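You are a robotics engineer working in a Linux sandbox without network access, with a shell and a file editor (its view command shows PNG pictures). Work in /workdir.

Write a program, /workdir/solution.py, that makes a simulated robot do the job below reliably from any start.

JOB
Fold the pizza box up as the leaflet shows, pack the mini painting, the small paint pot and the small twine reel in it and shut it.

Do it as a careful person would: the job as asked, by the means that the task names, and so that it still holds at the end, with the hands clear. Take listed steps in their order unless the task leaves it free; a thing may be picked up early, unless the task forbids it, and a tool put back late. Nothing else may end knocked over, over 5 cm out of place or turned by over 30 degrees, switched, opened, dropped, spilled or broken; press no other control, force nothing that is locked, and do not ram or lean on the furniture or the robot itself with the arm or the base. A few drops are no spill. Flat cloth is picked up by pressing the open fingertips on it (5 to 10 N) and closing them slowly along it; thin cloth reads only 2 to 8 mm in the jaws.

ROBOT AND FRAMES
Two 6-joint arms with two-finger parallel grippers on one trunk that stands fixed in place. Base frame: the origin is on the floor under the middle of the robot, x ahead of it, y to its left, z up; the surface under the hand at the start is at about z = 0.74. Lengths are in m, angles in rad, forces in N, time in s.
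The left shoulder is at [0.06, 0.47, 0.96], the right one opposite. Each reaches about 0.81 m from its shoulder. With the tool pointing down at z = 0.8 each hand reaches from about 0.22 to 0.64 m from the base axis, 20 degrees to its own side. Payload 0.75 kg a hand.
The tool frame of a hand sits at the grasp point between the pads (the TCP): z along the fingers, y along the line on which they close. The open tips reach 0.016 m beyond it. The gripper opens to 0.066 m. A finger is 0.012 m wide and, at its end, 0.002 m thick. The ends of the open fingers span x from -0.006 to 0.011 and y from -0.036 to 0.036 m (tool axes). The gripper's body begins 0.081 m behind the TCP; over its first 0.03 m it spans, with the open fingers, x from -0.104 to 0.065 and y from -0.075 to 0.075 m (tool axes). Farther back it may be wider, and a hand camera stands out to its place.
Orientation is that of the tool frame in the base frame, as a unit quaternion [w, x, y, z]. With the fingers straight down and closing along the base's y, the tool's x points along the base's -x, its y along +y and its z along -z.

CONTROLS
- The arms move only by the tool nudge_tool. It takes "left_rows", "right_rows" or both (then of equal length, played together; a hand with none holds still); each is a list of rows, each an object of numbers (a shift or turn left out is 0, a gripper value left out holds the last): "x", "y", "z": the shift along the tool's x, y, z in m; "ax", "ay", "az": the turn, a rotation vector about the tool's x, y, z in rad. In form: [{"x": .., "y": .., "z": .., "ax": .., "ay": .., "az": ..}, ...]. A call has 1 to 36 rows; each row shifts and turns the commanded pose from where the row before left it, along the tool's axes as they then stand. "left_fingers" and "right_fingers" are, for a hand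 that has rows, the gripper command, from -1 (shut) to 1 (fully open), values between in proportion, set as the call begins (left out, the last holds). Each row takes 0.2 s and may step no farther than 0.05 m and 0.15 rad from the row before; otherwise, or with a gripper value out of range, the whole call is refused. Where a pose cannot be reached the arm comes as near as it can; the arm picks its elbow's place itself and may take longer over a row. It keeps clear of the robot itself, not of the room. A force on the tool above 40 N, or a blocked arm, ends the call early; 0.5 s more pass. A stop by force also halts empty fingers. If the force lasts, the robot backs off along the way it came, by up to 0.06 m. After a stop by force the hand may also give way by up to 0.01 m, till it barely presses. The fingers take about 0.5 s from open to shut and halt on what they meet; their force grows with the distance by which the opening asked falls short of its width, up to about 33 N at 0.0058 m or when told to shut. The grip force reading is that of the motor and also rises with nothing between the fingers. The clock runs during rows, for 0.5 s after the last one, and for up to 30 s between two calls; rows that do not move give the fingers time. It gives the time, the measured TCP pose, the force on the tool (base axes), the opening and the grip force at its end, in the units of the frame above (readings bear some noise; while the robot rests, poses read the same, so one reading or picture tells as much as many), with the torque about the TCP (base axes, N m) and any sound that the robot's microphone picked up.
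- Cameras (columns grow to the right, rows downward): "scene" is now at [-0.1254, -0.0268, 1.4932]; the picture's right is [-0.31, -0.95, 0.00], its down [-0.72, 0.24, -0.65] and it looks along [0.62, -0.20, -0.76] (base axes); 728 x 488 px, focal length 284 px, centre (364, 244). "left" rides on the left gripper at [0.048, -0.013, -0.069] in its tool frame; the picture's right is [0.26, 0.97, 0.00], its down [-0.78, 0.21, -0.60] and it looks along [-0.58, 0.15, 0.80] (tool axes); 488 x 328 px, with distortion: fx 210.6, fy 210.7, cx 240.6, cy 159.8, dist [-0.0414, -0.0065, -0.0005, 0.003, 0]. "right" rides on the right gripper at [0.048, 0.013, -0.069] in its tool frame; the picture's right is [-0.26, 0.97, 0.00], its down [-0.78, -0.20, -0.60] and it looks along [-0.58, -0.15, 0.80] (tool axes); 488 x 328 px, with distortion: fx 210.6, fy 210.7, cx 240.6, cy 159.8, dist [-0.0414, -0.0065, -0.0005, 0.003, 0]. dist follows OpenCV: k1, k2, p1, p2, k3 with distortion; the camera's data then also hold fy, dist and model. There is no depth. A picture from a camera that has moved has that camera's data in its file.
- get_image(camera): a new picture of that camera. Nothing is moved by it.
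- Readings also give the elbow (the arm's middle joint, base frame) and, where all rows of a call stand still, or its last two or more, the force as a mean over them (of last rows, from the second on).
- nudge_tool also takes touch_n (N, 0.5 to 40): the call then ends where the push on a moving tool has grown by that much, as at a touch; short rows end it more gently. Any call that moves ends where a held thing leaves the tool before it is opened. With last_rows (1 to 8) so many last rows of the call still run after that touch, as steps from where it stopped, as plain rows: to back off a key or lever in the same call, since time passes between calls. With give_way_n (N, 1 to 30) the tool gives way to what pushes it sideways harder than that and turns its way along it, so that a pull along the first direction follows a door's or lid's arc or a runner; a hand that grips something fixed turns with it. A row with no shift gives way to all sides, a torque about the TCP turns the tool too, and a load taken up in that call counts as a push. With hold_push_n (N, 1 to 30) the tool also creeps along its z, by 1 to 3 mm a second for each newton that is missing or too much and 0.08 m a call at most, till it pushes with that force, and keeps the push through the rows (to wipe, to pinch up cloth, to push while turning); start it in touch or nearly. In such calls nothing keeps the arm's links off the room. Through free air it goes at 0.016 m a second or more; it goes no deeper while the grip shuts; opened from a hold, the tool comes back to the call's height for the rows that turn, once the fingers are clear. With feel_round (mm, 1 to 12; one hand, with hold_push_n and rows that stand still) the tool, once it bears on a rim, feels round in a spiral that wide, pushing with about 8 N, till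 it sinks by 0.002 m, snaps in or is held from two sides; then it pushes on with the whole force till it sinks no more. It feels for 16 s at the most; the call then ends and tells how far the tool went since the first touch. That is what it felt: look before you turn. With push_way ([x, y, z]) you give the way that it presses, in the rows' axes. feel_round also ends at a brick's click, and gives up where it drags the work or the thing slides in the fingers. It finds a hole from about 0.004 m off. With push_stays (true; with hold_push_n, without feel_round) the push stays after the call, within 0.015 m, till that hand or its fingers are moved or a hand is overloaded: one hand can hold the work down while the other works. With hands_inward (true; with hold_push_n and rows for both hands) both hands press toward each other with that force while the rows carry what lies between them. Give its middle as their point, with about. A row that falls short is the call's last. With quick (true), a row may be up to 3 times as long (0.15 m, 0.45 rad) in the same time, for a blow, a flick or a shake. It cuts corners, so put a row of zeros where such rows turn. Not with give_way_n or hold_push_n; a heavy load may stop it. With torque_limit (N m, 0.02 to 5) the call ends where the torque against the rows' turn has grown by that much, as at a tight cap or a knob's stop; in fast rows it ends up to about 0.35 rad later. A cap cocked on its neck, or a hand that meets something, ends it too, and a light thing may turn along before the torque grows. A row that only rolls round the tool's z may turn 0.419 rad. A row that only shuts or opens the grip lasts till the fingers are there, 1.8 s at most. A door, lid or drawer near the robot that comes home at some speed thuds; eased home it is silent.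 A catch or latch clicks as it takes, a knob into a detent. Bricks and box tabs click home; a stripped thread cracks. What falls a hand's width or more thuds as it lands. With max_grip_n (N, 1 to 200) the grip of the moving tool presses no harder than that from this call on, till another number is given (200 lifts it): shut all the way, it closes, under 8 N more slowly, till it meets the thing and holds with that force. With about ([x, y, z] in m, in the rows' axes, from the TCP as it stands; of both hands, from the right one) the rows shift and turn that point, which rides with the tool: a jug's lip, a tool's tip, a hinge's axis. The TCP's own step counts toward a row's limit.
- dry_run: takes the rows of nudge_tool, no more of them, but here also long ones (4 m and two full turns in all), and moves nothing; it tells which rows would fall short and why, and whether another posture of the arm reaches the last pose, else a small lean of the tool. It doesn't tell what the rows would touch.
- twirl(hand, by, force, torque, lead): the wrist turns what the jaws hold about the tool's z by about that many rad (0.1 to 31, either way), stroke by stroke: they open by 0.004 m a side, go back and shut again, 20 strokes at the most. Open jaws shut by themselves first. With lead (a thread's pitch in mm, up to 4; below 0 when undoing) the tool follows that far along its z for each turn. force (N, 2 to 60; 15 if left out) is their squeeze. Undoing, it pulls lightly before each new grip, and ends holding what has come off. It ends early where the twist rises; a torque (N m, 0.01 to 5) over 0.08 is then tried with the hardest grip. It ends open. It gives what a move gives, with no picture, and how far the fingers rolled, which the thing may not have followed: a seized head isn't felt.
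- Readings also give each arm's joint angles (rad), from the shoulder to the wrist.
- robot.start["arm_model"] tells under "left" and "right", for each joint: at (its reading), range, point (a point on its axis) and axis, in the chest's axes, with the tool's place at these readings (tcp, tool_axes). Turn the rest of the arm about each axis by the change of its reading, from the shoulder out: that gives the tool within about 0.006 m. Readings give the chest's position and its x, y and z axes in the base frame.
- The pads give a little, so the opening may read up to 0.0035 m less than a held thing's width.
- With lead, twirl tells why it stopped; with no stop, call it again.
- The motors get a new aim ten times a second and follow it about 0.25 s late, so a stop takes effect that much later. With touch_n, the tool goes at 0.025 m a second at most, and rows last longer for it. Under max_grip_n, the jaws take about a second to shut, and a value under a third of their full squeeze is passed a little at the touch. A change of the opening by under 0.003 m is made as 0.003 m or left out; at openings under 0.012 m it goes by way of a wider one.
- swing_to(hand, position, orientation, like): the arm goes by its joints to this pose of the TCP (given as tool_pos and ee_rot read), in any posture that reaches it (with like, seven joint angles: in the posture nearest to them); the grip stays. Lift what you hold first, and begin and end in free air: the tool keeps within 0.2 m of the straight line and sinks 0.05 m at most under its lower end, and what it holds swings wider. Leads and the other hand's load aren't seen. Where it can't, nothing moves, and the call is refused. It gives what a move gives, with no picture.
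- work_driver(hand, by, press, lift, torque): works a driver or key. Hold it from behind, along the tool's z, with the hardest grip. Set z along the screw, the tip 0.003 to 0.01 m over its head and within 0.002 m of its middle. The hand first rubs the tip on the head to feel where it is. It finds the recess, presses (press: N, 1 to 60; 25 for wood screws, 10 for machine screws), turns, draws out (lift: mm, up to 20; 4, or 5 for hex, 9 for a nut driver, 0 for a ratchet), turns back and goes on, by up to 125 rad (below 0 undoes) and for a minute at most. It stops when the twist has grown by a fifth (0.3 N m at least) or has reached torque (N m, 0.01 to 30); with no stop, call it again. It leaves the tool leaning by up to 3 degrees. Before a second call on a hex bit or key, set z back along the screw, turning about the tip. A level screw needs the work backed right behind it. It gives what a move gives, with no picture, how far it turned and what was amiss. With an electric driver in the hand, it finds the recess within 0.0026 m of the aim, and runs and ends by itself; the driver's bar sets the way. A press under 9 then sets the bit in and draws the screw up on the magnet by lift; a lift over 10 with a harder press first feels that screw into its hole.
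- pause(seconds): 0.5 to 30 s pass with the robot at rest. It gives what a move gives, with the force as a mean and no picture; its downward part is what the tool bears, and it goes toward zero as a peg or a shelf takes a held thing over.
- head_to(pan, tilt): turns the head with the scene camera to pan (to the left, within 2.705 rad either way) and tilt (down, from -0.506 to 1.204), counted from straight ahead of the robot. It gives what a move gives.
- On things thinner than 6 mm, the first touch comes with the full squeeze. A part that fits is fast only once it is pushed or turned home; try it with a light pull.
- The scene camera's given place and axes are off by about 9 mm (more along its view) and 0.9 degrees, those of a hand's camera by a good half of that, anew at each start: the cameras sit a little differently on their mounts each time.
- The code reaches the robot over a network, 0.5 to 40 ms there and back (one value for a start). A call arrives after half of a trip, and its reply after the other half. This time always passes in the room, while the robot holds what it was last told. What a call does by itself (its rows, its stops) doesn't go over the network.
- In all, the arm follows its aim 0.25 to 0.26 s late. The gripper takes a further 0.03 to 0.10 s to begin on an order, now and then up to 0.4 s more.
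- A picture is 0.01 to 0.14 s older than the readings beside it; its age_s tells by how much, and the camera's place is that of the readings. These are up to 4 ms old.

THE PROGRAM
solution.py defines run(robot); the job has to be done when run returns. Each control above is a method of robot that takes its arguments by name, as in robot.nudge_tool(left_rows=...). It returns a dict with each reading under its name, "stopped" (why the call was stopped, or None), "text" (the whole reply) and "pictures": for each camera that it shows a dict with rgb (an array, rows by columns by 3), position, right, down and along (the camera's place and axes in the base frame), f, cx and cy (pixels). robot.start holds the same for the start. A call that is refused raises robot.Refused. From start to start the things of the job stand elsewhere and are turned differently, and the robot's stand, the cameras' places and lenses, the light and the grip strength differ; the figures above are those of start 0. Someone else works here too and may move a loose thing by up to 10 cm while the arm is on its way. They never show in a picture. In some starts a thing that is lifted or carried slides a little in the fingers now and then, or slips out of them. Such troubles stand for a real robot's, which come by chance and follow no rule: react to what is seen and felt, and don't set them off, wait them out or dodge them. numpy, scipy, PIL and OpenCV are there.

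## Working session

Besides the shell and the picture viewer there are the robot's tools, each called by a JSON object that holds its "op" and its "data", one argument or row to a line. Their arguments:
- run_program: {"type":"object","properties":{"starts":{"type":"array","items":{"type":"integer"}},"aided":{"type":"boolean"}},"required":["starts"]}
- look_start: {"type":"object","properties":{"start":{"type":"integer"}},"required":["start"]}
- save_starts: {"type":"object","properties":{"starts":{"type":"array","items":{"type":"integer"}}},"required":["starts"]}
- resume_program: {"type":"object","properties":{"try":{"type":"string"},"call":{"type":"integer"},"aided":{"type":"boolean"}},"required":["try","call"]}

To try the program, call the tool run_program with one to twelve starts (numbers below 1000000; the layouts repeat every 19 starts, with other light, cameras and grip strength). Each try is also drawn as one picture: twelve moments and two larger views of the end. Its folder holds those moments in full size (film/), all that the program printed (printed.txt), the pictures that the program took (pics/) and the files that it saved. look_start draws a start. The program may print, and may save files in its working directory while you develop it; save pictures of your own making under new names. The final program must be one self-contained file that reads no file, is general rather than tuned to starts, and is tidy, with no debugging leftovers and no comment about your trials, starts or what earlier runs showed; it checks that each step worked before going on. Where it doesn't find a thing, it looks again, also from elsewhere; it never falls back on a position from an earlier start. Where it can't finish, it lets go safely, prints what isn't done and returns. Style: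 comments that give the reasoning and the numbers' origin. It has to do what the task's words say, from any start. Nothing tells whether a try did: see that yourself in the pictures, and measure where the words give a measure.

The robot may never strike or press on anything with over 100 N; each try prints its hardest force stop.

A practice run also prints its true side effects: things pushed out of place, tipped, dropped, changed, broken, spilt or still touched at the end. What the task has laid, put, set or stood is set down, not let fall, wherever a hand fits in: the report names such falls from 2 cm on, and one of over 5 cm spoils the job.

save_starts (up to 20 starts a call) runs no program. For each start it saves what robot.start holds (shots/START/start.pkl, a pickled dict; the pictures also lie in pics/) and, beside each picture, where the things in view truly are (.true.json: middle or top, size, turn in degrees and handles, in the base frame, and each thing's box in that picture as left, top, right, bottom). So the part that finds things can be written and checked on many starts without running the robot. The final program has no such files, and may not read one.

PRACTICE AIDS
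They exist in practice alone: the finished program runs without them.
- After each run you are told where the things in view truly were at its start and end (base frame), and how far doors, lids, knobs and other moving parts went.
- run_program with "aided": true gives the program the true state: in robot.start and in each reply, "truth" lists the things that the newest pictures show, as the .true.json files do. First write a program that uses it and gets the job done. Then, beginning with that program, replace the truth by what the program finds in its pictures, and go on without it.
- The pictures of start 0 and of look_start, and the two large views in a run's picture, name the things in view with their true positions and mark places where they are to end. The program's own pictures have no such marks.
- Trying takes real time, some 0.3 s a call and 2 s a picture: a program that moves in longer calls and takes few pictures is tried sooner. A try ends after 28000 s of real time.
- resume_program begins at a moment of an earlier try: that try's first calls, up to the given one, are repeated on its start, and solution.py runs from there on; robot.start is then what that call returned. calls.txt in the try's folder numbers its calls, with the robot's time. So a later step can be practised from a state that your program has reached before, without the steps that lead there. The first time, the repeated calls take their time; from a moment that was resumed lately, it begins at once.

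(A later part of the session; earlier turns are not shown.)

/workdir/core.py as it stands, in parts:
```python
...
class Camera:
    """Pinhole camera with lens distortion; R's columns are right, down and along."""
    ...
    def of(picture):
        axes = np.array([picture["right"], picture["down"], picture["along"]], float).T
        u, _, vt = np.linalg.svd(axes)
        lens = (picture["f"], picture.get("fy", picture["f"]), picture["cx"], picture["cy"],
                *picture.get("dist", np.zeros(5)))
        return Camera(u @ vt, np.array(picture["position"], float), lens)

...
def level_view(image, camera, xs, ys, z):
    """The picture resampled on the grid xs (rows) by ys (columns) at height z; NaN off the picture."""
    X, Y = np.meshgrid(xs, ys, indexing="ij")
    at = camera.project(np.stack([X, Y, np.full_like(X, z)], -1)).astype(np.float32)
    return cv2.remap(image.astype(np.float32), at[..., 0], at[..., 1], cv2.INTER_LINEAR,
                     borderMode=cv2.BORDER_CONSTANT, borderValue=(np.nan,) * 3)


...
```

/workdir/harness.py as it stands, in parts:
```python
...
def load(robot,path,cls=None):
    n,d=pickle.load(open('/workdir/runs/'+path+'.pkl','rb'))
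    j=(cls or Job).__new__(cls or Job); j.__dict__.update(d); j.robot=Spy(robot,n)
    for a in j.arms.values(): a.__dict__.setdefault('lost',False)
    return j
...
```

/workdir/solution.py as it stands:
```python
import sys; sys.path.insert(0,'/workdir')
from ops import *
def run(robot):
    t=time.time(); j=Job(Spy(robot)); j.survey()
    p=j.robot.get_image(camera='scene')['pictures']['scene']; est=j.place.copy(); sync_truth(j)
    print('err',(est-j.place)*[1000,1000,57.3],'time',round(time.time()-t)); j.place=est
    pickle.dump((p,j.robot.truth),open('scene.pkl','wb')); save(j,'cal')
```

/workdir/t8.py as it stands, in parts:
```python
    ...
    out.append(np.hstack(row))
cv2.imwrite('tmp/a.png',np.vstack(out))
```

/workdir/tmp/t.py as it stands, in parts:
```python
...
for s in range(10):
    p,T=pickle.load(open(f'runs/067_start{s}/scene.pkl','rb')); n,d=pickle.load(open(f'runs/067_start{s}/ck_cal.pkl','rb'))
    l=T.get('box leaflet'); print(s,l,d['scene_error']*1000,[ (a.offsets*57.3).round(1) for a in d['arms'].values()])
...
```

View /workdir/start0/pics/000_scene.png

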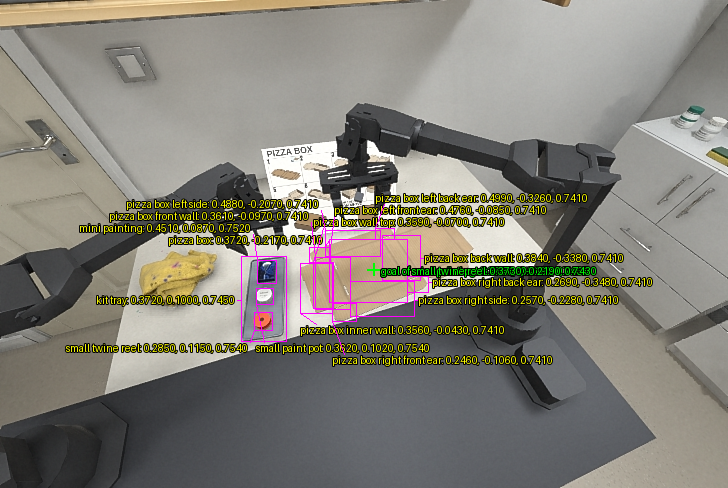

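View /workdir/runs/066_start12/sheet.png

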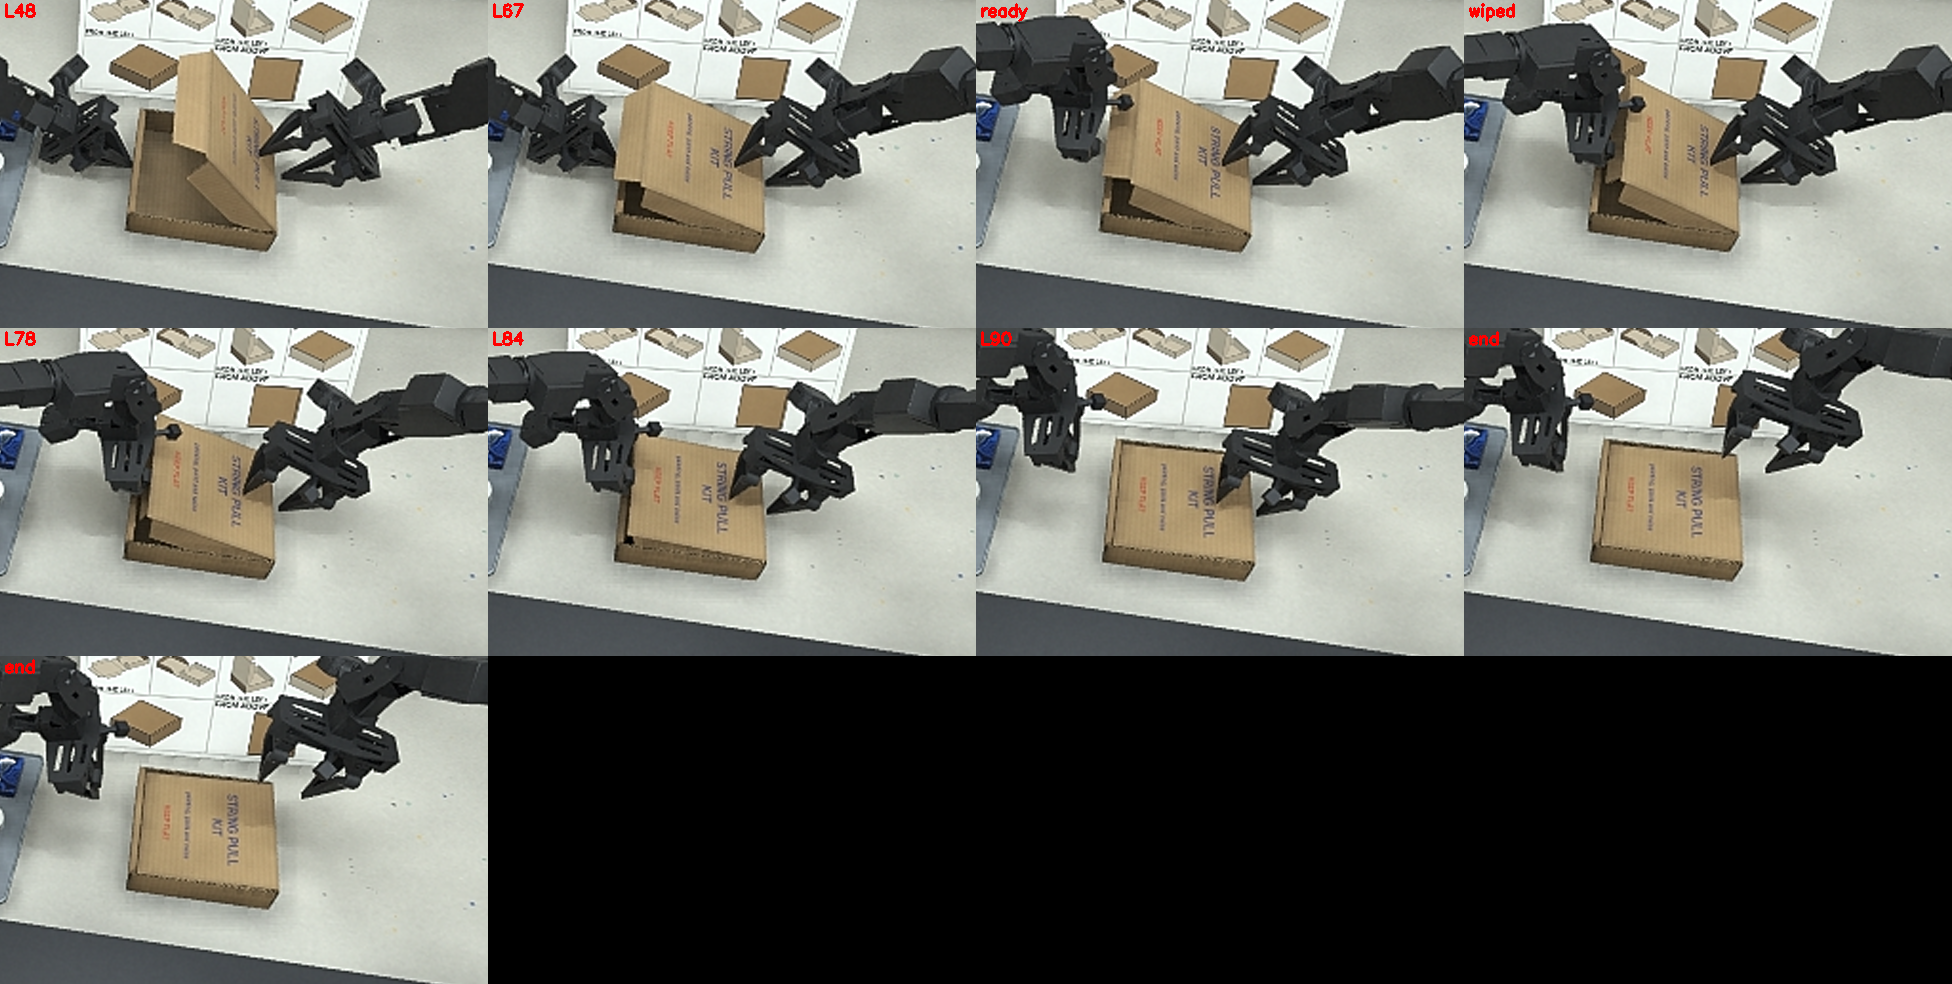

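```bash
cd /workdir; python3 - <<'E'
import pickle,cv2,numpy as np
from core import *
ims=[]
for s in range(10):
    p,T=pickle.load(open(f'runs/067_start{s}/scene.pkl','rb'))
    c=Camera.of(p)
    v=level_view(p['rgb'],c,np.arange(0.85,0.1,-0.0025),np.arange(0.6,-0.8,-0.0025),0.743)
    v=np.nan_to_num(v).astype(np.uint8)[...,::-1].copy(); cv2.putText(v,str(s),(5,20),0,0.7,(0,0,255),2); ims.append(v)
ims+= [ims[0]*0]*2
cv2.imwrite('tmp/a.png',np.vstack([np.hstack(ims[i:i+3]) for i in range(0,12,3)]))
E
```

```text
(no output)
```

View /workdir/tmp/a.png

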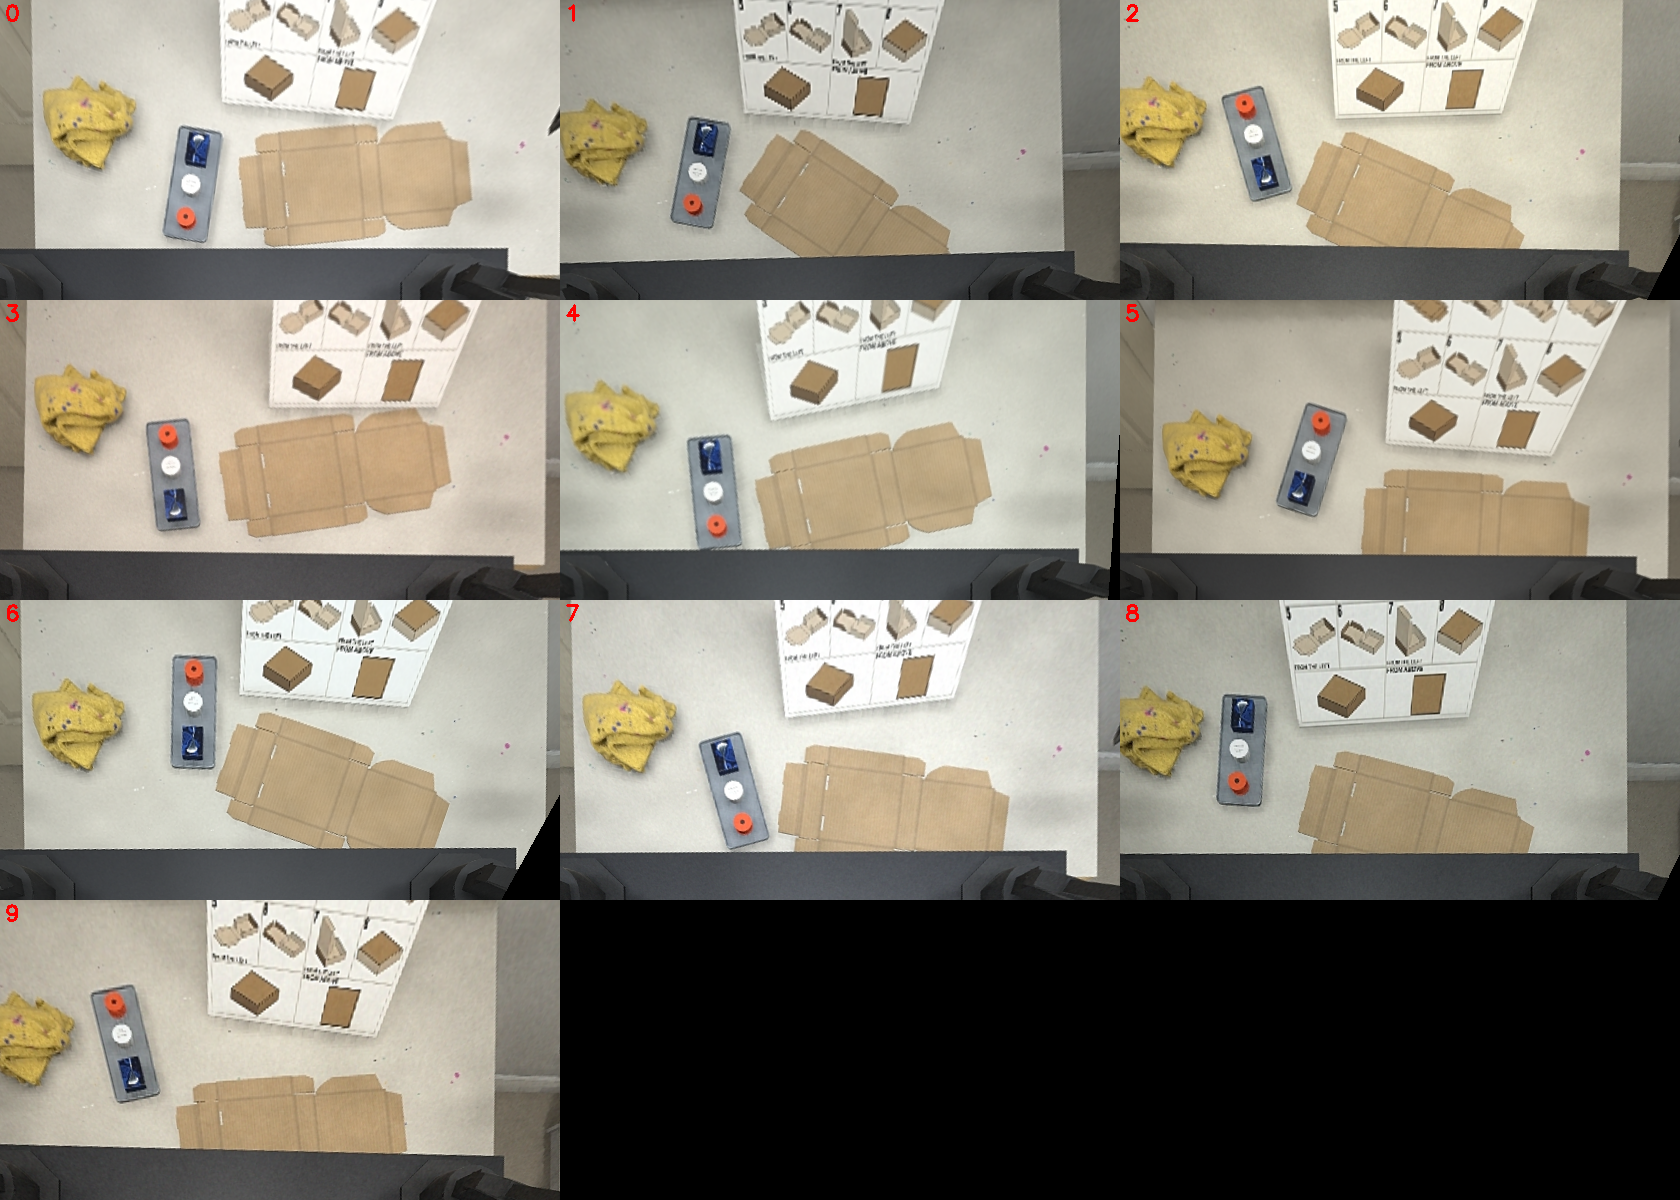

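```bash
cd /workdir; for r in runs/0[456]*; do echo $r $(ls $r/pics | wc -l) $(ls $r | grep ck_ | tr '\n' ' '); done; ls runs/066_start12/pics | head -5; cat runs/066_start12/pics/$(ls runs/066_start12/pics | grep json | head -1)
```

```text
runs/040_start12 70 ck_ears.pkl ck_held.pkl
runs/041_start12 62 ck_ears.pkl ck_lip.pkl
runs/042_start12 8
runs/043_start12 54 ck_front.pkl ck_rolled.pkl
runs/044_start12 72 ck_ears.pkl ck_held.pkl
runs/045_start12 58 ck_ears.pkl ck_held.pkl
runs/046_start12 128 ck_ears.pkl ck_front.pkl ck_held.pkl ck_rolled.pkl
runs/047_start12 50 ck_front.pkl ck_rolled.pkl
runs/048_start12 32 ck_rolled.pkl
runs/049_start12 40 ck_pressed.pkl
runs/050_start12 26
runs/051_start12 34 ck_pressed.pkl
runs/052_start12 36 ck_pressed.pkl
runs/053_start12 70 ck_fW.pkl ck_fW1.pkl
runs/054_start12 102 ck_P.pkl ck_fW.pkl ck_fW1.pkl ck_nW.pkl ck_nW1.pkl
runs/055_start12 44 ck_over.pkl
runs/056_start12 16 ck_one.pkl
runs/057_start12 26 ck_one.pkl
runs/058_start12 36 ck_one.pkl
runs/059_start12 24 ck_one.pkl
runs/060_start12 166 ck_P.pkl ck_fW.pkl ck_nW.pkl
runs/061_start12 100 ck_P.pkl ck_nW.pkl
runs/062_start12 88 ck_shut.pkl ck_up.pkl
runs/063_start12 102 ck_P2.pkl ck_shut.pkl ck_up.pkl
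runs/064_start12 56 ck_shut.pkl ck_up.pkl
runs/065_start12 32 ck_shut.pkl
runs/066_start12 52 ck_ready.pkl ck_shut.pkl
runs/067_start0 40 ck_cal.pkl
runs/067_start1 40 ck_cal.pkl
runs/067_start2 40 ck_cal.pkl
runs/067_start3 40 ck_cal.pkl
runs/067_start4 40 ck_cal.pkl
runs/067_start5 40 ck_cal.pkl
runs/067_start6 40 ck_cal.pkl
runs/067_start7 40 ck_cal.pkl
runs/067_start8 40 ck_cal.pkl
runs/067_start9 40 ck_cal.pkl
942_scene.json
942_scene.png
943_scene.json
943_scene.png
947_scene.json
{"position": [-0.1294, 0.0138, 1.4844], "right": [0.1749, -0.9846, 0.0], "down": [-0.8117, -0.1442, -0.5659], "along": [0.5572, 0.099, -0.8245], "f": 320.2, "cx": 364.0, "cy": 244.0, "age_s": 0.091}
```

```bash
cd /workdir; python3 - <<'E'
import glob,cv2,numpy as np
fs=sorted(glob.glob('runs/046_start12/pics/*t.png'))
fs=fs[::max(1,len(fs)//9)][:9]+sorted(glob.glob('runs/060_start12/pics/*t.png'))[::20][:3]
ims=[]
for f in fs:
    im=cv2.imread(f)[::-1,::-1].copy(); cv2.putText(im,f[5:8]+f.split('/')[-1],(4,16),0,0.5,(0,0,255),1); ims.append(im)
ims+=[ims[0]*0]*(-len(ims)%4)
cv2.imwrite('tmp/m.png',np.vstack([np.hstack(ims[i:i+4]) for i in range(0,len(ims),4)]))
E
cat runs/046_start12/solution.py; cat runs/052_start12/solution.py; cat runs/061_start12/solution.py; cat runs/064_start12/solution.py;  cat runs/066_start12/solution.py
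```

```text
import sys; sys.path.insert(0,'/workdir')
from ops import *
def run(robot):
    j=load(robot,'040_start12/ck_held'); a=j.arms['right']; l=j.arms['left']
    release(j,l); j.travel(l,l.inverse(PARK['left']+[0,-0.15,0],DOWN)); print(sync_truth(j))
    flatten(j,a,(91.7,0),(1,0),47.9,'fS',1,['fS','fFE'])
    flatten(j,a,(-91.7,0),(-1,0),47.9,'nS',-1,['nS','nFE'])
    hold(j,l,0,185,tool(j,(-10,28),(-0.35,1,0))); state(j,'held'); save(j,'held')
    for s,e,key in ((-1,-1,'nBE'),(1,-1,'fBE'),(1,1,'fFE'),(-1,1,'nFE')): ear(j,a,s,e,key,20*(e>0))
    release(j,l); j.travel(l,l.inverse(PARK['left']+[0,-0.15,0],DOWN)); state(j,'ears'); sync_truth(j); save(j,'ears')
    lip(j,a); sync_truth(j)
    hold(j,a,0,-35,tool(j,(0,-20),(-1,0,0)),20)
    raise_front(j,l); j.travel(l,l.inverse(PARK['left']+[0,-0.2,0],DOWN)); release(j,a); sync_truth(j)
    shift(j,a,-1,(0.375,-0.11,0)); hold(j,a,0,-65,tool(j,(0,-30),(1,0,0)),20); state(j,'front'); save(j,'front')
    roll(j,l); state(j,'rolled'); save(j,'rolled')
import sys; sys.path.insert(0,'/workdir')
from ops import *
def run(robot):
    j=load(robot,'049_start12/ck_pressed'); a=j.arms['right']; l=j.arms['left']
    def say(tag):
        j.robot.get_image(camera='scene'); T=j.robot.fresh
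        print(tag,[T['pizza box '+k]['now'] for k in ('front wall','wall top','inner wall') if 'pizza box '+k in T],np.round(j.robot.last['left_contact_force']),'w %.1f g %.0f'%(l.width*1e3,j.robot.last['left_grip_force']),'P',tips(j,l)[1].round())
    R=tool(j,(-5,0),(0,1,0)); u=-10
    go_over(j,l,at(j,(u,93,60),R),0.03)
    for g in (8,12,17,24):
        j.move(l,[at(j,(u,93,24),R)],0.025,step=0.012)
        j.grip(l,0,max_grip_n=g); j.grip(l,0); say(('shut',g))
        for f in (16,30):
            j.play({l:[l.pressing(B(j,u,93,12),R,TIP,-UP*f,l.goal,36)]*3}); say(f)
        j.play({l:[l.pressing(B(j,u,93,12),R,TIP,-UP*12,l.goal,36)]*2})
        j.grip(l,0.025); say('open')
    release(j,l,0.06)
    state(j,'pressed'); save(j,'pressed')
import sys; sys.path.insert(0,'/workdir')
from ops import *
def run(robot):
    j=load(robot,'060_start12/ck_fW'); a=j.arms['right']; l=j.arms['left']
    resync(j,a); shift(j,a,1,(0.395,-0.121,0))
    wall2(j,a,(-87,-250),(-1,0),40,'nW',87); state(j,'nW'); save(j,'nW')
    wall2(j,a,(0,-327.4),(0,-1),40.2,'P',55,125); state(j,'P'); save(j,'P')
import sys; sys.path.insert(0,'/workdir')
from ops import *
def run(robot):
    j=load(robot,'063_start12/ck_P2'); a=j.arms['right']; l=j.arms['left']
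    lift_lid(j,a,99); state(j,'lifted')
    Bk,L=ang(j,'B'),ang(j,'L')
    fork(j,a,[(Bk,L,215,-90,110),(Bk,L,225,-20,125),(Bk,L,205,15,135),(Bk,L,168,12,140)],OPEN,'under',0.02); state(j,'under')
    fork(j,a,[(35,3,165,2,145),(55,7,162,2,135),(70,10,160,2,120),(85,15,160,2,100),(90,33,160,2,82)],OPEN,'up'); state(j,'over')
    fork(j,a,[(85,15,160,2,100),(60,12,160,2,122),(38,10,165,5,138),(38,10,225,5,138)],OPEN,'back'); release(j,l,0.07); state(j,'rest'); save(j,'up')
    R=tool(j,(-5,50),(0,1,0)); go_over(j,l,at(j,(0,115,40),R),0.0); j.move(l,[at(j,(0,112,36),R),at(j,(0,101,36),R)],step=0.008)
    fork(j,a,[(38,10,215,45,150),(38,10,130,35,160),(38,10,95,15,170)],0,'behind',0.02)
    for path in ([(55,14,85,2,168),(70,20,75,2,160),(85,25,65,2,148),(90,35,60,2,138)],[(90,50,58,2,125),(90,62,65,2,115)],[(90,72,72,2,108)],[(90,80,80,2,104)],[(90,90,90,2,100)],[(90,93,100,0,100)]):
        fork(j,a,path,0,'shut'); state(j,'L%d'%path[-1][1])
    save(j,'shut')
    j.move(l,[at(j,(0,125,75),R)]); print(angs(j,'BLP')); release(j,a,0.1); state(j,'end'); j.robot.pause(seconds=5); state(j,'end')
import sys; sys.path.insert(0,'/workdir')
from ops import *
def run(robot):
    j=load(robot,'062_start12/ck_up'); a=j.arms['right']; l=j.arms['left']; sync_truth(j)
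    R=tool(j,(-5,55),(0,1,0)); go_over(j,l,at(j,(0,115,40),R),0.0); j.move(l,[at(j,(0,112,32),R),at(j,(0,100,32),R)],step=0.008)
    sweep(j,a,[(38,10,130,40,160),(38,10,235,70,150)],-1,'out')
    j.travel(a,a.inverse(*at(j,(0,*lid_point(38,10,235,70)),pitched(j,150,(0,*dr(60))))))
    w=0.06
    lean_on(j,a,[(38,10,215,45,150),(38,10,130,30,155),(38,10,105,15,160)],w,'behind',0.02)
    lean_on(j,a,[(55,14,90,2,162),(70,20,75,2,160),(85,25,62,2,150),(90,35,55,2,142),(90,48,52,2,136)],w,'L48'); state(j,'L48')
    lean_on(j,a,[(90,55,52,2,132),(90,61,52,2,128),(90,67,52,2,124)],w,'L67',N=4); state(j,'L67')
    W=lambda v,z,lean: (B(j,0,v,z)-tool(j,(-3,lean),(-1,0,0))@np.array([0.008,0,0.017]),tool(j,(-3,lean),(-1,0,0)))
    j.move(l,[at(j,(0,150,50),R),at(j,(0,170,90),R)]); say(j,'free')
    print('x axis',W(140,60,0)[1][:,0])
    j.travel(l,l.inverse(*W(150,90,10)),0.04); j.move(l,[W(135,60,3)]); state(j,'ready'); save(j,'ready')
    for v,lean in ((110,0),(100,2),(92,6),(86,10)):
        j.move(l,[W(v,56,lean)],step=0.006); say(j,'v%d'%v); print('     ',tips(j,l))
    state(j,'wiped')
    lean_on(j,a,[(90,72,52,2,120),(90,78,52,2,116)],w,'L78',N=5); state(j,'L78')
    j.move(l,[W(87,56,15)],step=0.006)
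    lean_on(j,a,[(90,84,52,2,112)],w,'L84',N=7); state(j,'L84')
    j.move(l,[W(110,60,15),W(150,100,15)]); say(j,'left away')
    lean_on(j,a,[(90,90,52,2,107)],w,'L90',N=11); state(j,'L90'); save(j,'shut')
    release(j,a,0.1); state(j,'end'); j.robot.pause(seconds=10); state(j,'end')
```

View /workdir/tmp/m.png

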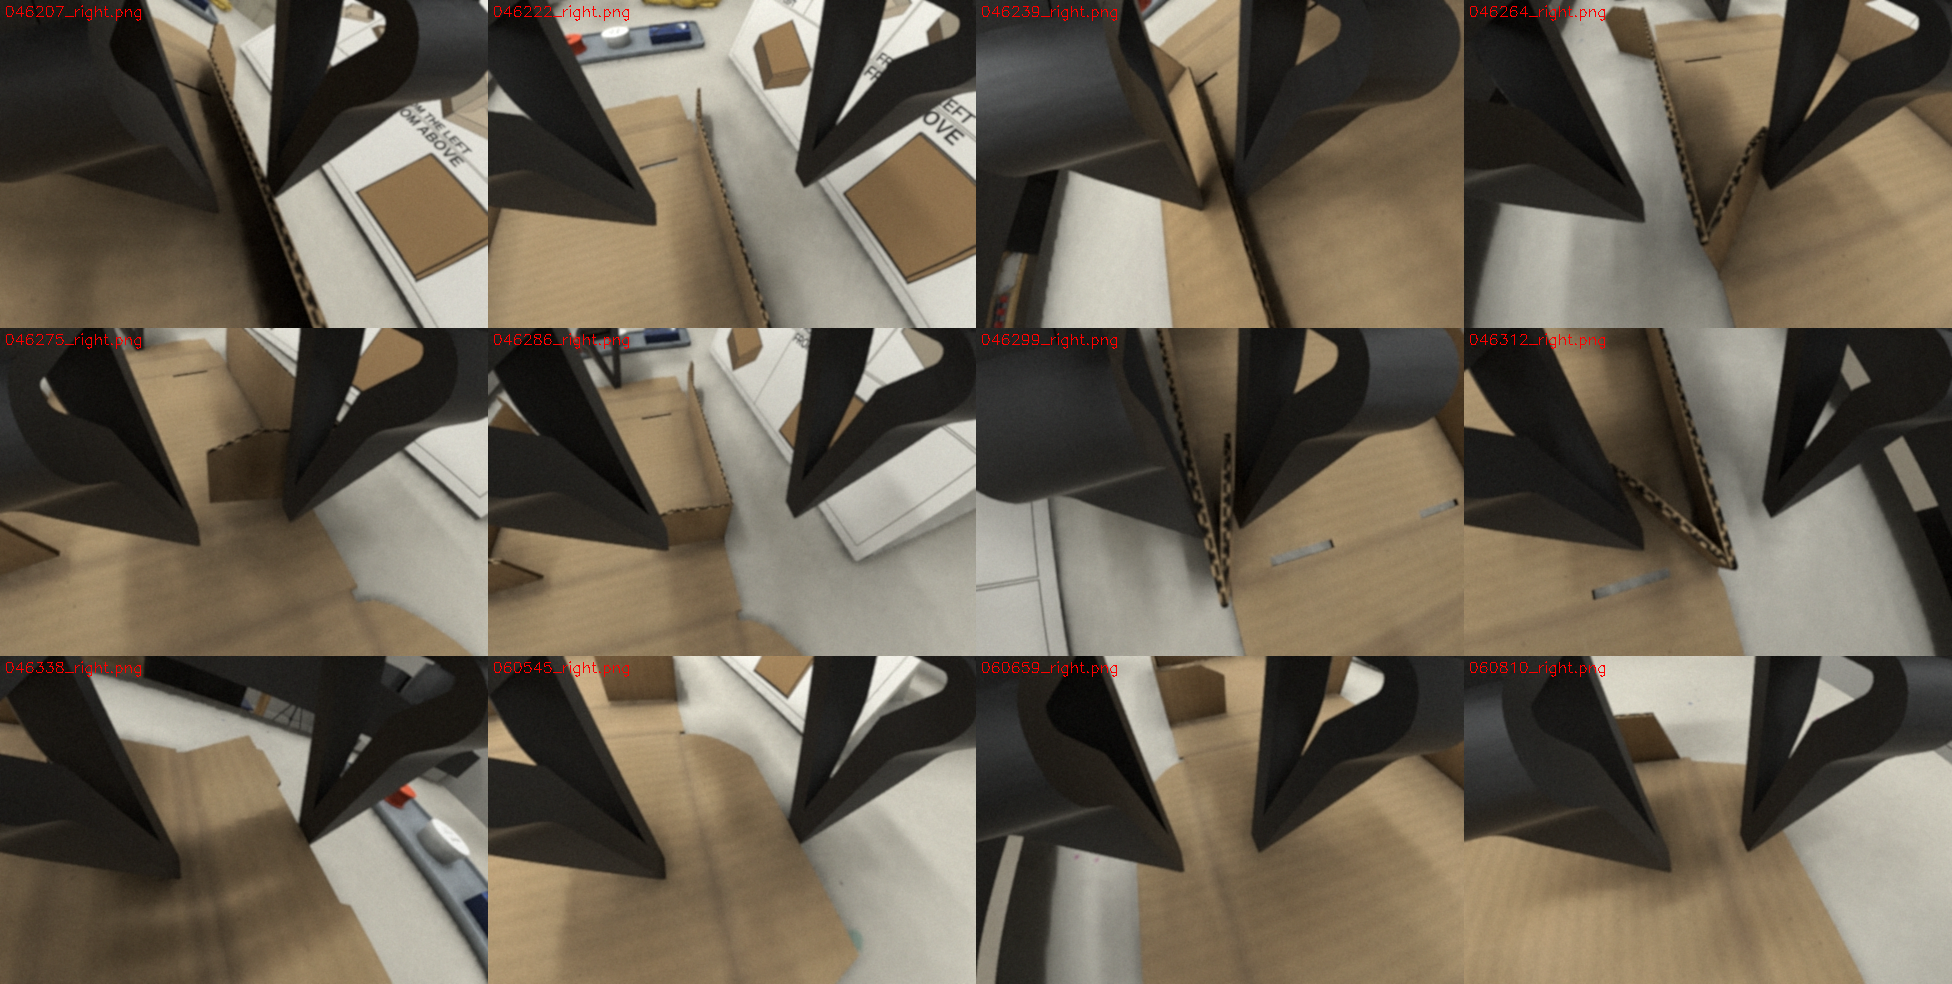

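```bash
cd /workdir; for r in 047 048 049 052; do echo == $r; [ $r != 052 ] && cat runs/${r}_start12/solution.py | tail -n +4; cat runs/${r}_start12/printed.txt | cut -c1-200 | head -40; done; echo; head -12 runs/046_start12/printed.txt | cut -c1-220;  sed -n 13,24p runs/046_start12/printed.txt | cut -c1-220
```

```text
== 047
    j=load(robot,'046_start12/ck_front'); a=j.arms['right']; l=j.arms['left']
    pry(j,l); raise_front(j,l); state(j,'front'); save(j,'front')
    roll(j,l); state(j,'rolled'); save(j,'rolled')
pry [  5.1 192.6   5.8] [-4. 21.  3.]
pry [-12.4 162.5  52.5] F=30 T=12 I=13
rest F=10 T=1 I=3 [ 386. -120.   -1.]
F=89 T=7 I=9
rest F=42 T=1 I=4
[359] front | fS=78 nS=90 fFE=91 nFE=90 fBE=91 nBE=91 F=42 T=1 I=4 | ([0.386, -0.12, 0.741], -1.0, 0)
CHECKPOINT front call 359
F=82 T=4 I=5
(86, 35, 56) F=91 T=12 I=13 fS=78 fFE=92 nS=90 nFE=94 [-6. 10.  2.] w 56 g 0 [ 5.  4. -1.]
(86, 60, 56) F=91 T=32 I=16 fS=78 fFE=96 nS=89 nFE=108 [-6. 10.  3.] w 56 g 0 [5. 4. 2.]
(87, 80, 56) F=91 T=51 I=17 fS=81 fFE=101 nS=89 nFE=108 [-6. 12.  4.] w 56 g 0 [5. 3. 3.]
(88, 95, 52) F=91 T=66 I=17 fS=84 fFE=104 nS=89 nFE=106 [-7. 12.  4.] w 52 g 0 [6. 2. 4.]
(90, 110, 46) F=91 T=75 I=19 fS=87 fFE=103 nS=89 nFE=103 [-10.  18.   9.] w 47 g 1 [6. 2. 9.]
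(91, 125, 41) F=91 T=71 I=29 fS=88 fFE=103 nS=89 nFE=104 [-4.  9. 13.] w 43 g 7 [ 8.  1. 16.]
(90, 138, 35) F=91 T=68 I=36 fS=88 fFE=102 nS=89 nFE=103 [ 4. -5. 11.] w 38 g 9 [ 8. -1. 21.]
(90, 150, 28) F=91 T=64 I=46 fS=88 fFE=101 nS=89 nFE=102 [-2.  6. 12.] w 31 g 10 [10. -0. 26.]
(90, 162, 20) F=91 T=67 I=54 fS=89 fFE=99 nS=90 nFE=99 [-4. 10. 13.] w 24 g 13 [12. -1. 28.]
(90, 172, 14) F=91 T=96 I=58 fS=90 fFE=91 nS=90 nFE=92 [ 6. -6. 10.] w 16 g 8 [14. -0. 22.]
(90, 180, 8) F=90 T=97 I=61 fS=90 fFE=90 nS=90 nFE=90 [ 7. -9.  9.] w 14 g 31 [13. -2. 23.]
shut F=90 T=97 I=61 fS=90 fFE=90 0.0139
rest F=52 T=53 I=32 fS=86 fFE=88
[393] rolled | fS=86 nS=90 fFE=88 nFE=89 fBE=91 nBE=91 F=52 T=53 I=32 | ([0.389, -0.122, 0.741], -2.0, 0)
CHECKPOINT rolled call 393
== 048
    j=load(robot,'047_start12/ck_front'); a=j.arms['right']; l=j.arms['left']
    roll2(j,l); state(j,'rolled'); save(j,'rolled')
up F=82 T=4 I=5 fS=78 fFE=91 nS=90 nFE=90 [-5.  7.  1.] w 56 g 0 P [  4. 108.  95.]
80 F=91 T=50 I=18 fS=81 fFE=101 nS=89 nFE=109 [-7. 12.  4.] w 56 g 0 P [ 5. 58. 69.]
95 F=91 T=66 I=17 fS=84 fFE=103 nS=89 nFE=105 [-4. 10.  4.] w 52 g 0 P [ 5. 56. 57.]
110 F=90 T=90 I=16 fS=91 fFE=98 nS=89 nFE=90 [-5. 11.  4.] w 48 g 1 P [ 5. 56. 40.]
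125 F=90 T=96 I=16 fS=92 fFE=96 nS=90 nFE=90 [-7. 12.  4.] w 45 g 0 P [ 5. 57. 35.]
135 F=91 T=98 I=26 fS=92 fFE=94 nS=90 nFE=90 [  8. -13.   2.] w 45 g 0 P [ 5. 58. 26.]
44 F=90 T=98 I=29 fS=92 fFE=93 nS=90 nFE=90 [-6.  8.  5.] w 45 g 8 P [ 4. 55. 14.]
   [375] STOPPED stopped in row 2 (left hand): the held thing left the tool; the commanded pose is now the measured one
   [375] stopped in row 2 (left hand): the held thing left the tool; the commanded pose is now the measured one
36 F=88 T=97 I=47 fS=91 fFE=90 nS=90 nFE=90 [-5. 10.  1.] w 36 g 3 P [ 4. 65.  5.]
   [377] STOPPED stopped in row 2 (left hand): the held thing left the tool; the commanded pose is now the measured one
   [377] stopped in row 2 (left hand): the held thing left the tool; the commanded pose is now the measured one
28 F=89 T=97 I=57 fS=91 fFE=90 nS=90 nFE=90 [-3.  4.  0.] w 30 g 2 P [ 4. 72.  8.]
20 F=89 T=90 I=71 fS=91 fFE=90 nS=90 nFE=90 [ 5. -7. -4.] w 23 g 18 P [ 4. 77.  9.]
12 F=89 T=72 I=102 fS=90 fFE=90 nS=90 nFE=90 [ 2. -2. -4.] w 14 g 9 P [ 3. 86.  9.]
0 F=90 T=72 I=108 fS=90 fFE=90 nS=90 nFE=90 [ 10. -17.  -5.] w 8 g 16 P [ 3. 91.  7.]
rest F=90 T=70 I=105 fS=90 fFE=90
[389] rolled | fS=90 nS=90 fFE=90 nFE=90 fBE=91 nBE=91 F=90 T=70 I=105 | ([0.385, -0.119, 0.742], -1.0, 0)
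CHECKPOINT rolled call 389
== 049
    j=load(robot,'048_start12/ck_rolled'); a=j.arms['right']; l=j.arms['left']
    resync(j,l); sync_truth(j)
    for u in (0,50,-50):
        R=tool(j,(0,10),(-1,0,0))
        print(l.inverse(*at(j,(u,92,53),R)))
        go_over(j,l,at(j,(u,92,60),R),0.0); j.move(l,[at(j,(u,92,60),R)],step=0.012)
        for f in (5,10,18,26):
            j.play({l:[l.pressing(B(j,u,92,52),R,TIP,-UP*f,l.goal)]*2}); print(u,f,tips(j,l)[0].round(),np.round(j.robot.last['left_contact_force']),angs(j,'FTI'))
        if u==0: print(j.robot.last['text'])
        release(j,l,0.03); print('rest',angs(j,'FTI'))
    state(j,'pressed'); state(j,'pressed','right'); state(j,'pressed','left'); save(j,'pressed')
[-0.9  0.9  0.9 -0.1  1.1 -2.5]
0 5 [-1. 92. 53.] [ 1. -0.  9.] F=90 T=70 I=105
0 10 [-1. 92. 53.] [-4.  5. 11.] F=89 T=71 I=104
0 18 [-1. 92. 52.] [ 2. -2. 20.] F=89 T=71 I=104
0 26 [-1. 93. 52.] [ 3. -2. 28.] F=89 T=71 I=104
time: 530.0
left_tool_pos: [0.3841, -0.0302, 0.8073]
left_ee_rot: [-0.059, -0.693, 0.715, -0.075]
left_contact_force: [3.2, -2.2, 28.0]
left_ft_torque: [-0.16, 0.03, -0.01]
left_width: 0.0
left_grip_force: 25.9
left_joint angles: [0.965, 0.929, 0.0, 0.939, 0.101, 1.107, 2.468]
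left_elbow: [0.2171, 0.243, 1.0918]
right_tool_pos: [0.3809, -0.1915, 0.756]
right_ee_rot: [-0.152, 0.686, 0.693, 0.16]
right_contact_force: [-0.5, -0.6, 0.7]
right_ft_torque: [0.02, -0.03, -0.03]
right_width: 0.0
right_grip_force: 25.5
right_joint angles: [0.543, 0.545, 0.0, 2.009, 0.866, 0.499, 1.347]
right_elbow: [0.237, -0.3642, 1.186]
left joints allow a turn about the tool's z of: [5.411, -0.524]
chest position: [-0.0005, -0.0002, 0.96]
chest axes: [[1.0, 0.0, 0.0003], [0.0, 1.0, 0.0], [-0.0003, 0.0, 1.0]]
head pan, tilt: [0.176, 0.969]
stops so far: 1, the hardest at 40 N
rest F=89 T=70 I=104
[-0.9  1.1  0.6 -0.1  1.3 -2.4]
50 5 [50. 95. 52.] [ 4. -4. 10.] F=89 T=71 I=104
50 10 [50. 95. 52.] [-7.  9. 14.] F=89 T=71 I=103
50 18 [50. 95. 52.] [ 3. -3. 20.] F=89 T=71 I=103
50 26 [50. 95. 52.] [ 10. -12.  29.] F=89 T=72 I=102
rest F=89 T=71 I=103
[-1.   0.8  1.2 -0.1  1.  -2.5]
-50 5 [-53.  94.  52.] [-1.  2.  7.] F=89 T=71 I=103
-50 10 [-53.  94.  52.] [-2.  4. 11.] F=89 T=72 I=102
-50 18 [-53.  94.  52.] [-2.  4. 18.] F=89 T=72 I=102
-50 26 [-53.  94.  52.] [ 0.  0. 26.] F=89 T=72 I=101
rest F=89 T=72 I=101
== 052
('shut', 8) [89.3, 71.5, 101.8] [ 1. -1.  4.] w 12.7 g 8 P [-11.  88.  20.]
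16 [89.3, 71.3, 102.2] [ 2. -5. 10.] w 13.9 g 8 P [-13.  88.   4.]
30 [89.3, 71.2, 102.4] [ 3. -5. 22.] w 13.9 g 8 P [-13.  88.   2.]
open [89.3, 71.4, 101.9] [ 4. -7.  2.] w 24.8 g 0 P [-12.  83.   3.]
('shut', 12) [89.1, 73.6, 97.7] [-0.  5. -3.] w 15.2 g 10 P [-6. 89. 24.]
16 [89.1, 73.2, 98.5] [-2.  5. 14.] w 15.5 g 11 P [-12.  90.   6.]
30 [89.2, 71.9, 100.9] [-1.  3. 24.] w 14.9 g 10 P [-12.  91.   2.]
open [89.0, 72.7, 98.2] [ 1. -2.  0.] w 24.8 g 0 P [-12.  88.   3.]
('shut', 17) [89.4, 70.5, 103.8] [ 5. -4. -4.] w 13.0 g 15 P [-6. 91. 23.]
16 [89.9, 75.1, 105.2] [-4.  9. 12.] w 8.7 g 15 P [-13.  93.   3.]
30 [89.7, 76.6, 103.8] [ 7. -9. 24.] w 8.4 g 15 P [-13.  93.   2.]
open [89.6, 76.9, 102.0] [-6.  9.  2.] w 25.4 g 0 P [-13.  83.   4.]
('shut', 24) [89.7, 77.7, 102.7] [  6. -10.   0.] w 8.4 g 24 P [-10.  87.  26.]
   [469] heard: click, click
16 [89.9, 80.7, 99.7] [-5.  7. 23.] w 8.7 g 20 P [-10.  87.  20.]
30 [89.7, 82.9, 97.6] [-2.  4. 23.] w 8.4 g 19 P [-14.  91.   4.]
open [89.4, 82.4, 96.6] [-6.  9.  2.] w 25.4 g 0 P [-13.  84.   5.]
[477] pressed | fS=89 nS=90 fBE=91 nBE=90 F=89 T=82 I=97 | ([0.384, -0.121, 0.741], -2.0, 0)
CHECKPOINT pressed call 477

[ 381. -188.   -1.]
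t36/22 A [46. -1.  5.] w 23.9 F [10. -0. 24.] g 6 fS=143 fFE=-19 [0.376, -0.189, 0.741]
t36/17 A [45.  0.  5.] w 19.8 F [ 8. -3. 24.] g 9 fS=148 fFE=-27 [0.372, -0.188, 0.741]
t33/14 A [42.  0.  7.] w 17.0 F [ 6. -5. 23.] g 10 fS=150 fFE=-33 [0.368, -0.189, 0.741]
fS rest fS=85 fFE=-14 [ 364. -188.    2.]
t36/22 A [-38.   3.   4.] w 24.2 F [-16.  -8.  32.] g 8 nS=149 nFE=-34 [0.373, -0.186, 0.741]
t36/17 A [-36.   3.   4.] w 18.6 F [-14.  -6.  31.] g 4 nS=159 nFE=-71 [0.375, -0.186, 0.741]
t33/14 A [-29.   4.   5.] w 16.1 F [-3.  1. 23.] g 9 nS=162 nFE=-78 [0.382, -0.186, 0.741]
nS rest nS=91 nFE=-39 [ 379. -189.    0.]
[224] held | fS=85 nS=91 fFE=-13 nFE=-39 fBE=-14 nBE=-39 | ([0.378, -0.189, 0.742], 0.0, 0)
CHECKPOINT held call 224
['nBE=112 nS=88', 'nBE=138 nS=83', 6.8, 'nBE=172 nS=91', 'nBE=92 nS=86'] [ 378.  -188.    -0.2]
['fBE=98 fS=83', 'fBE=136 fS=76', 6.8, 'fBE=172 fS=87', 'fBE=92 fS=81'] [ 378.  -187.     0.2]
['fFE=122 fS=91', 'fFE=141 fS=74', 15.2, 'fFE=165 fS=81', 'fFE=92 fS=78'] [ 378. -187.    0.]
['nFE=93 nS=88', 'nFE=146 nS=89', 12.7, 'nFE=164 nS=83', 'nFE=90 nS=82'] [ 382. -189.    2.]
[287] ears | fS=78 nS=82 fFE=92 nFE=90 fBE=92 nBE=91 | ([0.382, -0.188, 0.742], 2.0, 0)
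CHECKPOINT ears call 288
  miss 3.9 at t -2.6
lip F=-0 T=15 I=17 rest F=-0 T=0 I=1
lip F=-0 T=1 I=2 rest F=-0 T=1 I=2
F=0 T=0 I=3
rest F=0 T=0 I=3
moved [ 382.  -114.    -0.7]
[345] front | fS=78 nS=90 fFE=92 nFE=90 fBE=91 nBE=91 | ([0.382, -0.114, 0.741], -1.0, 0)
```

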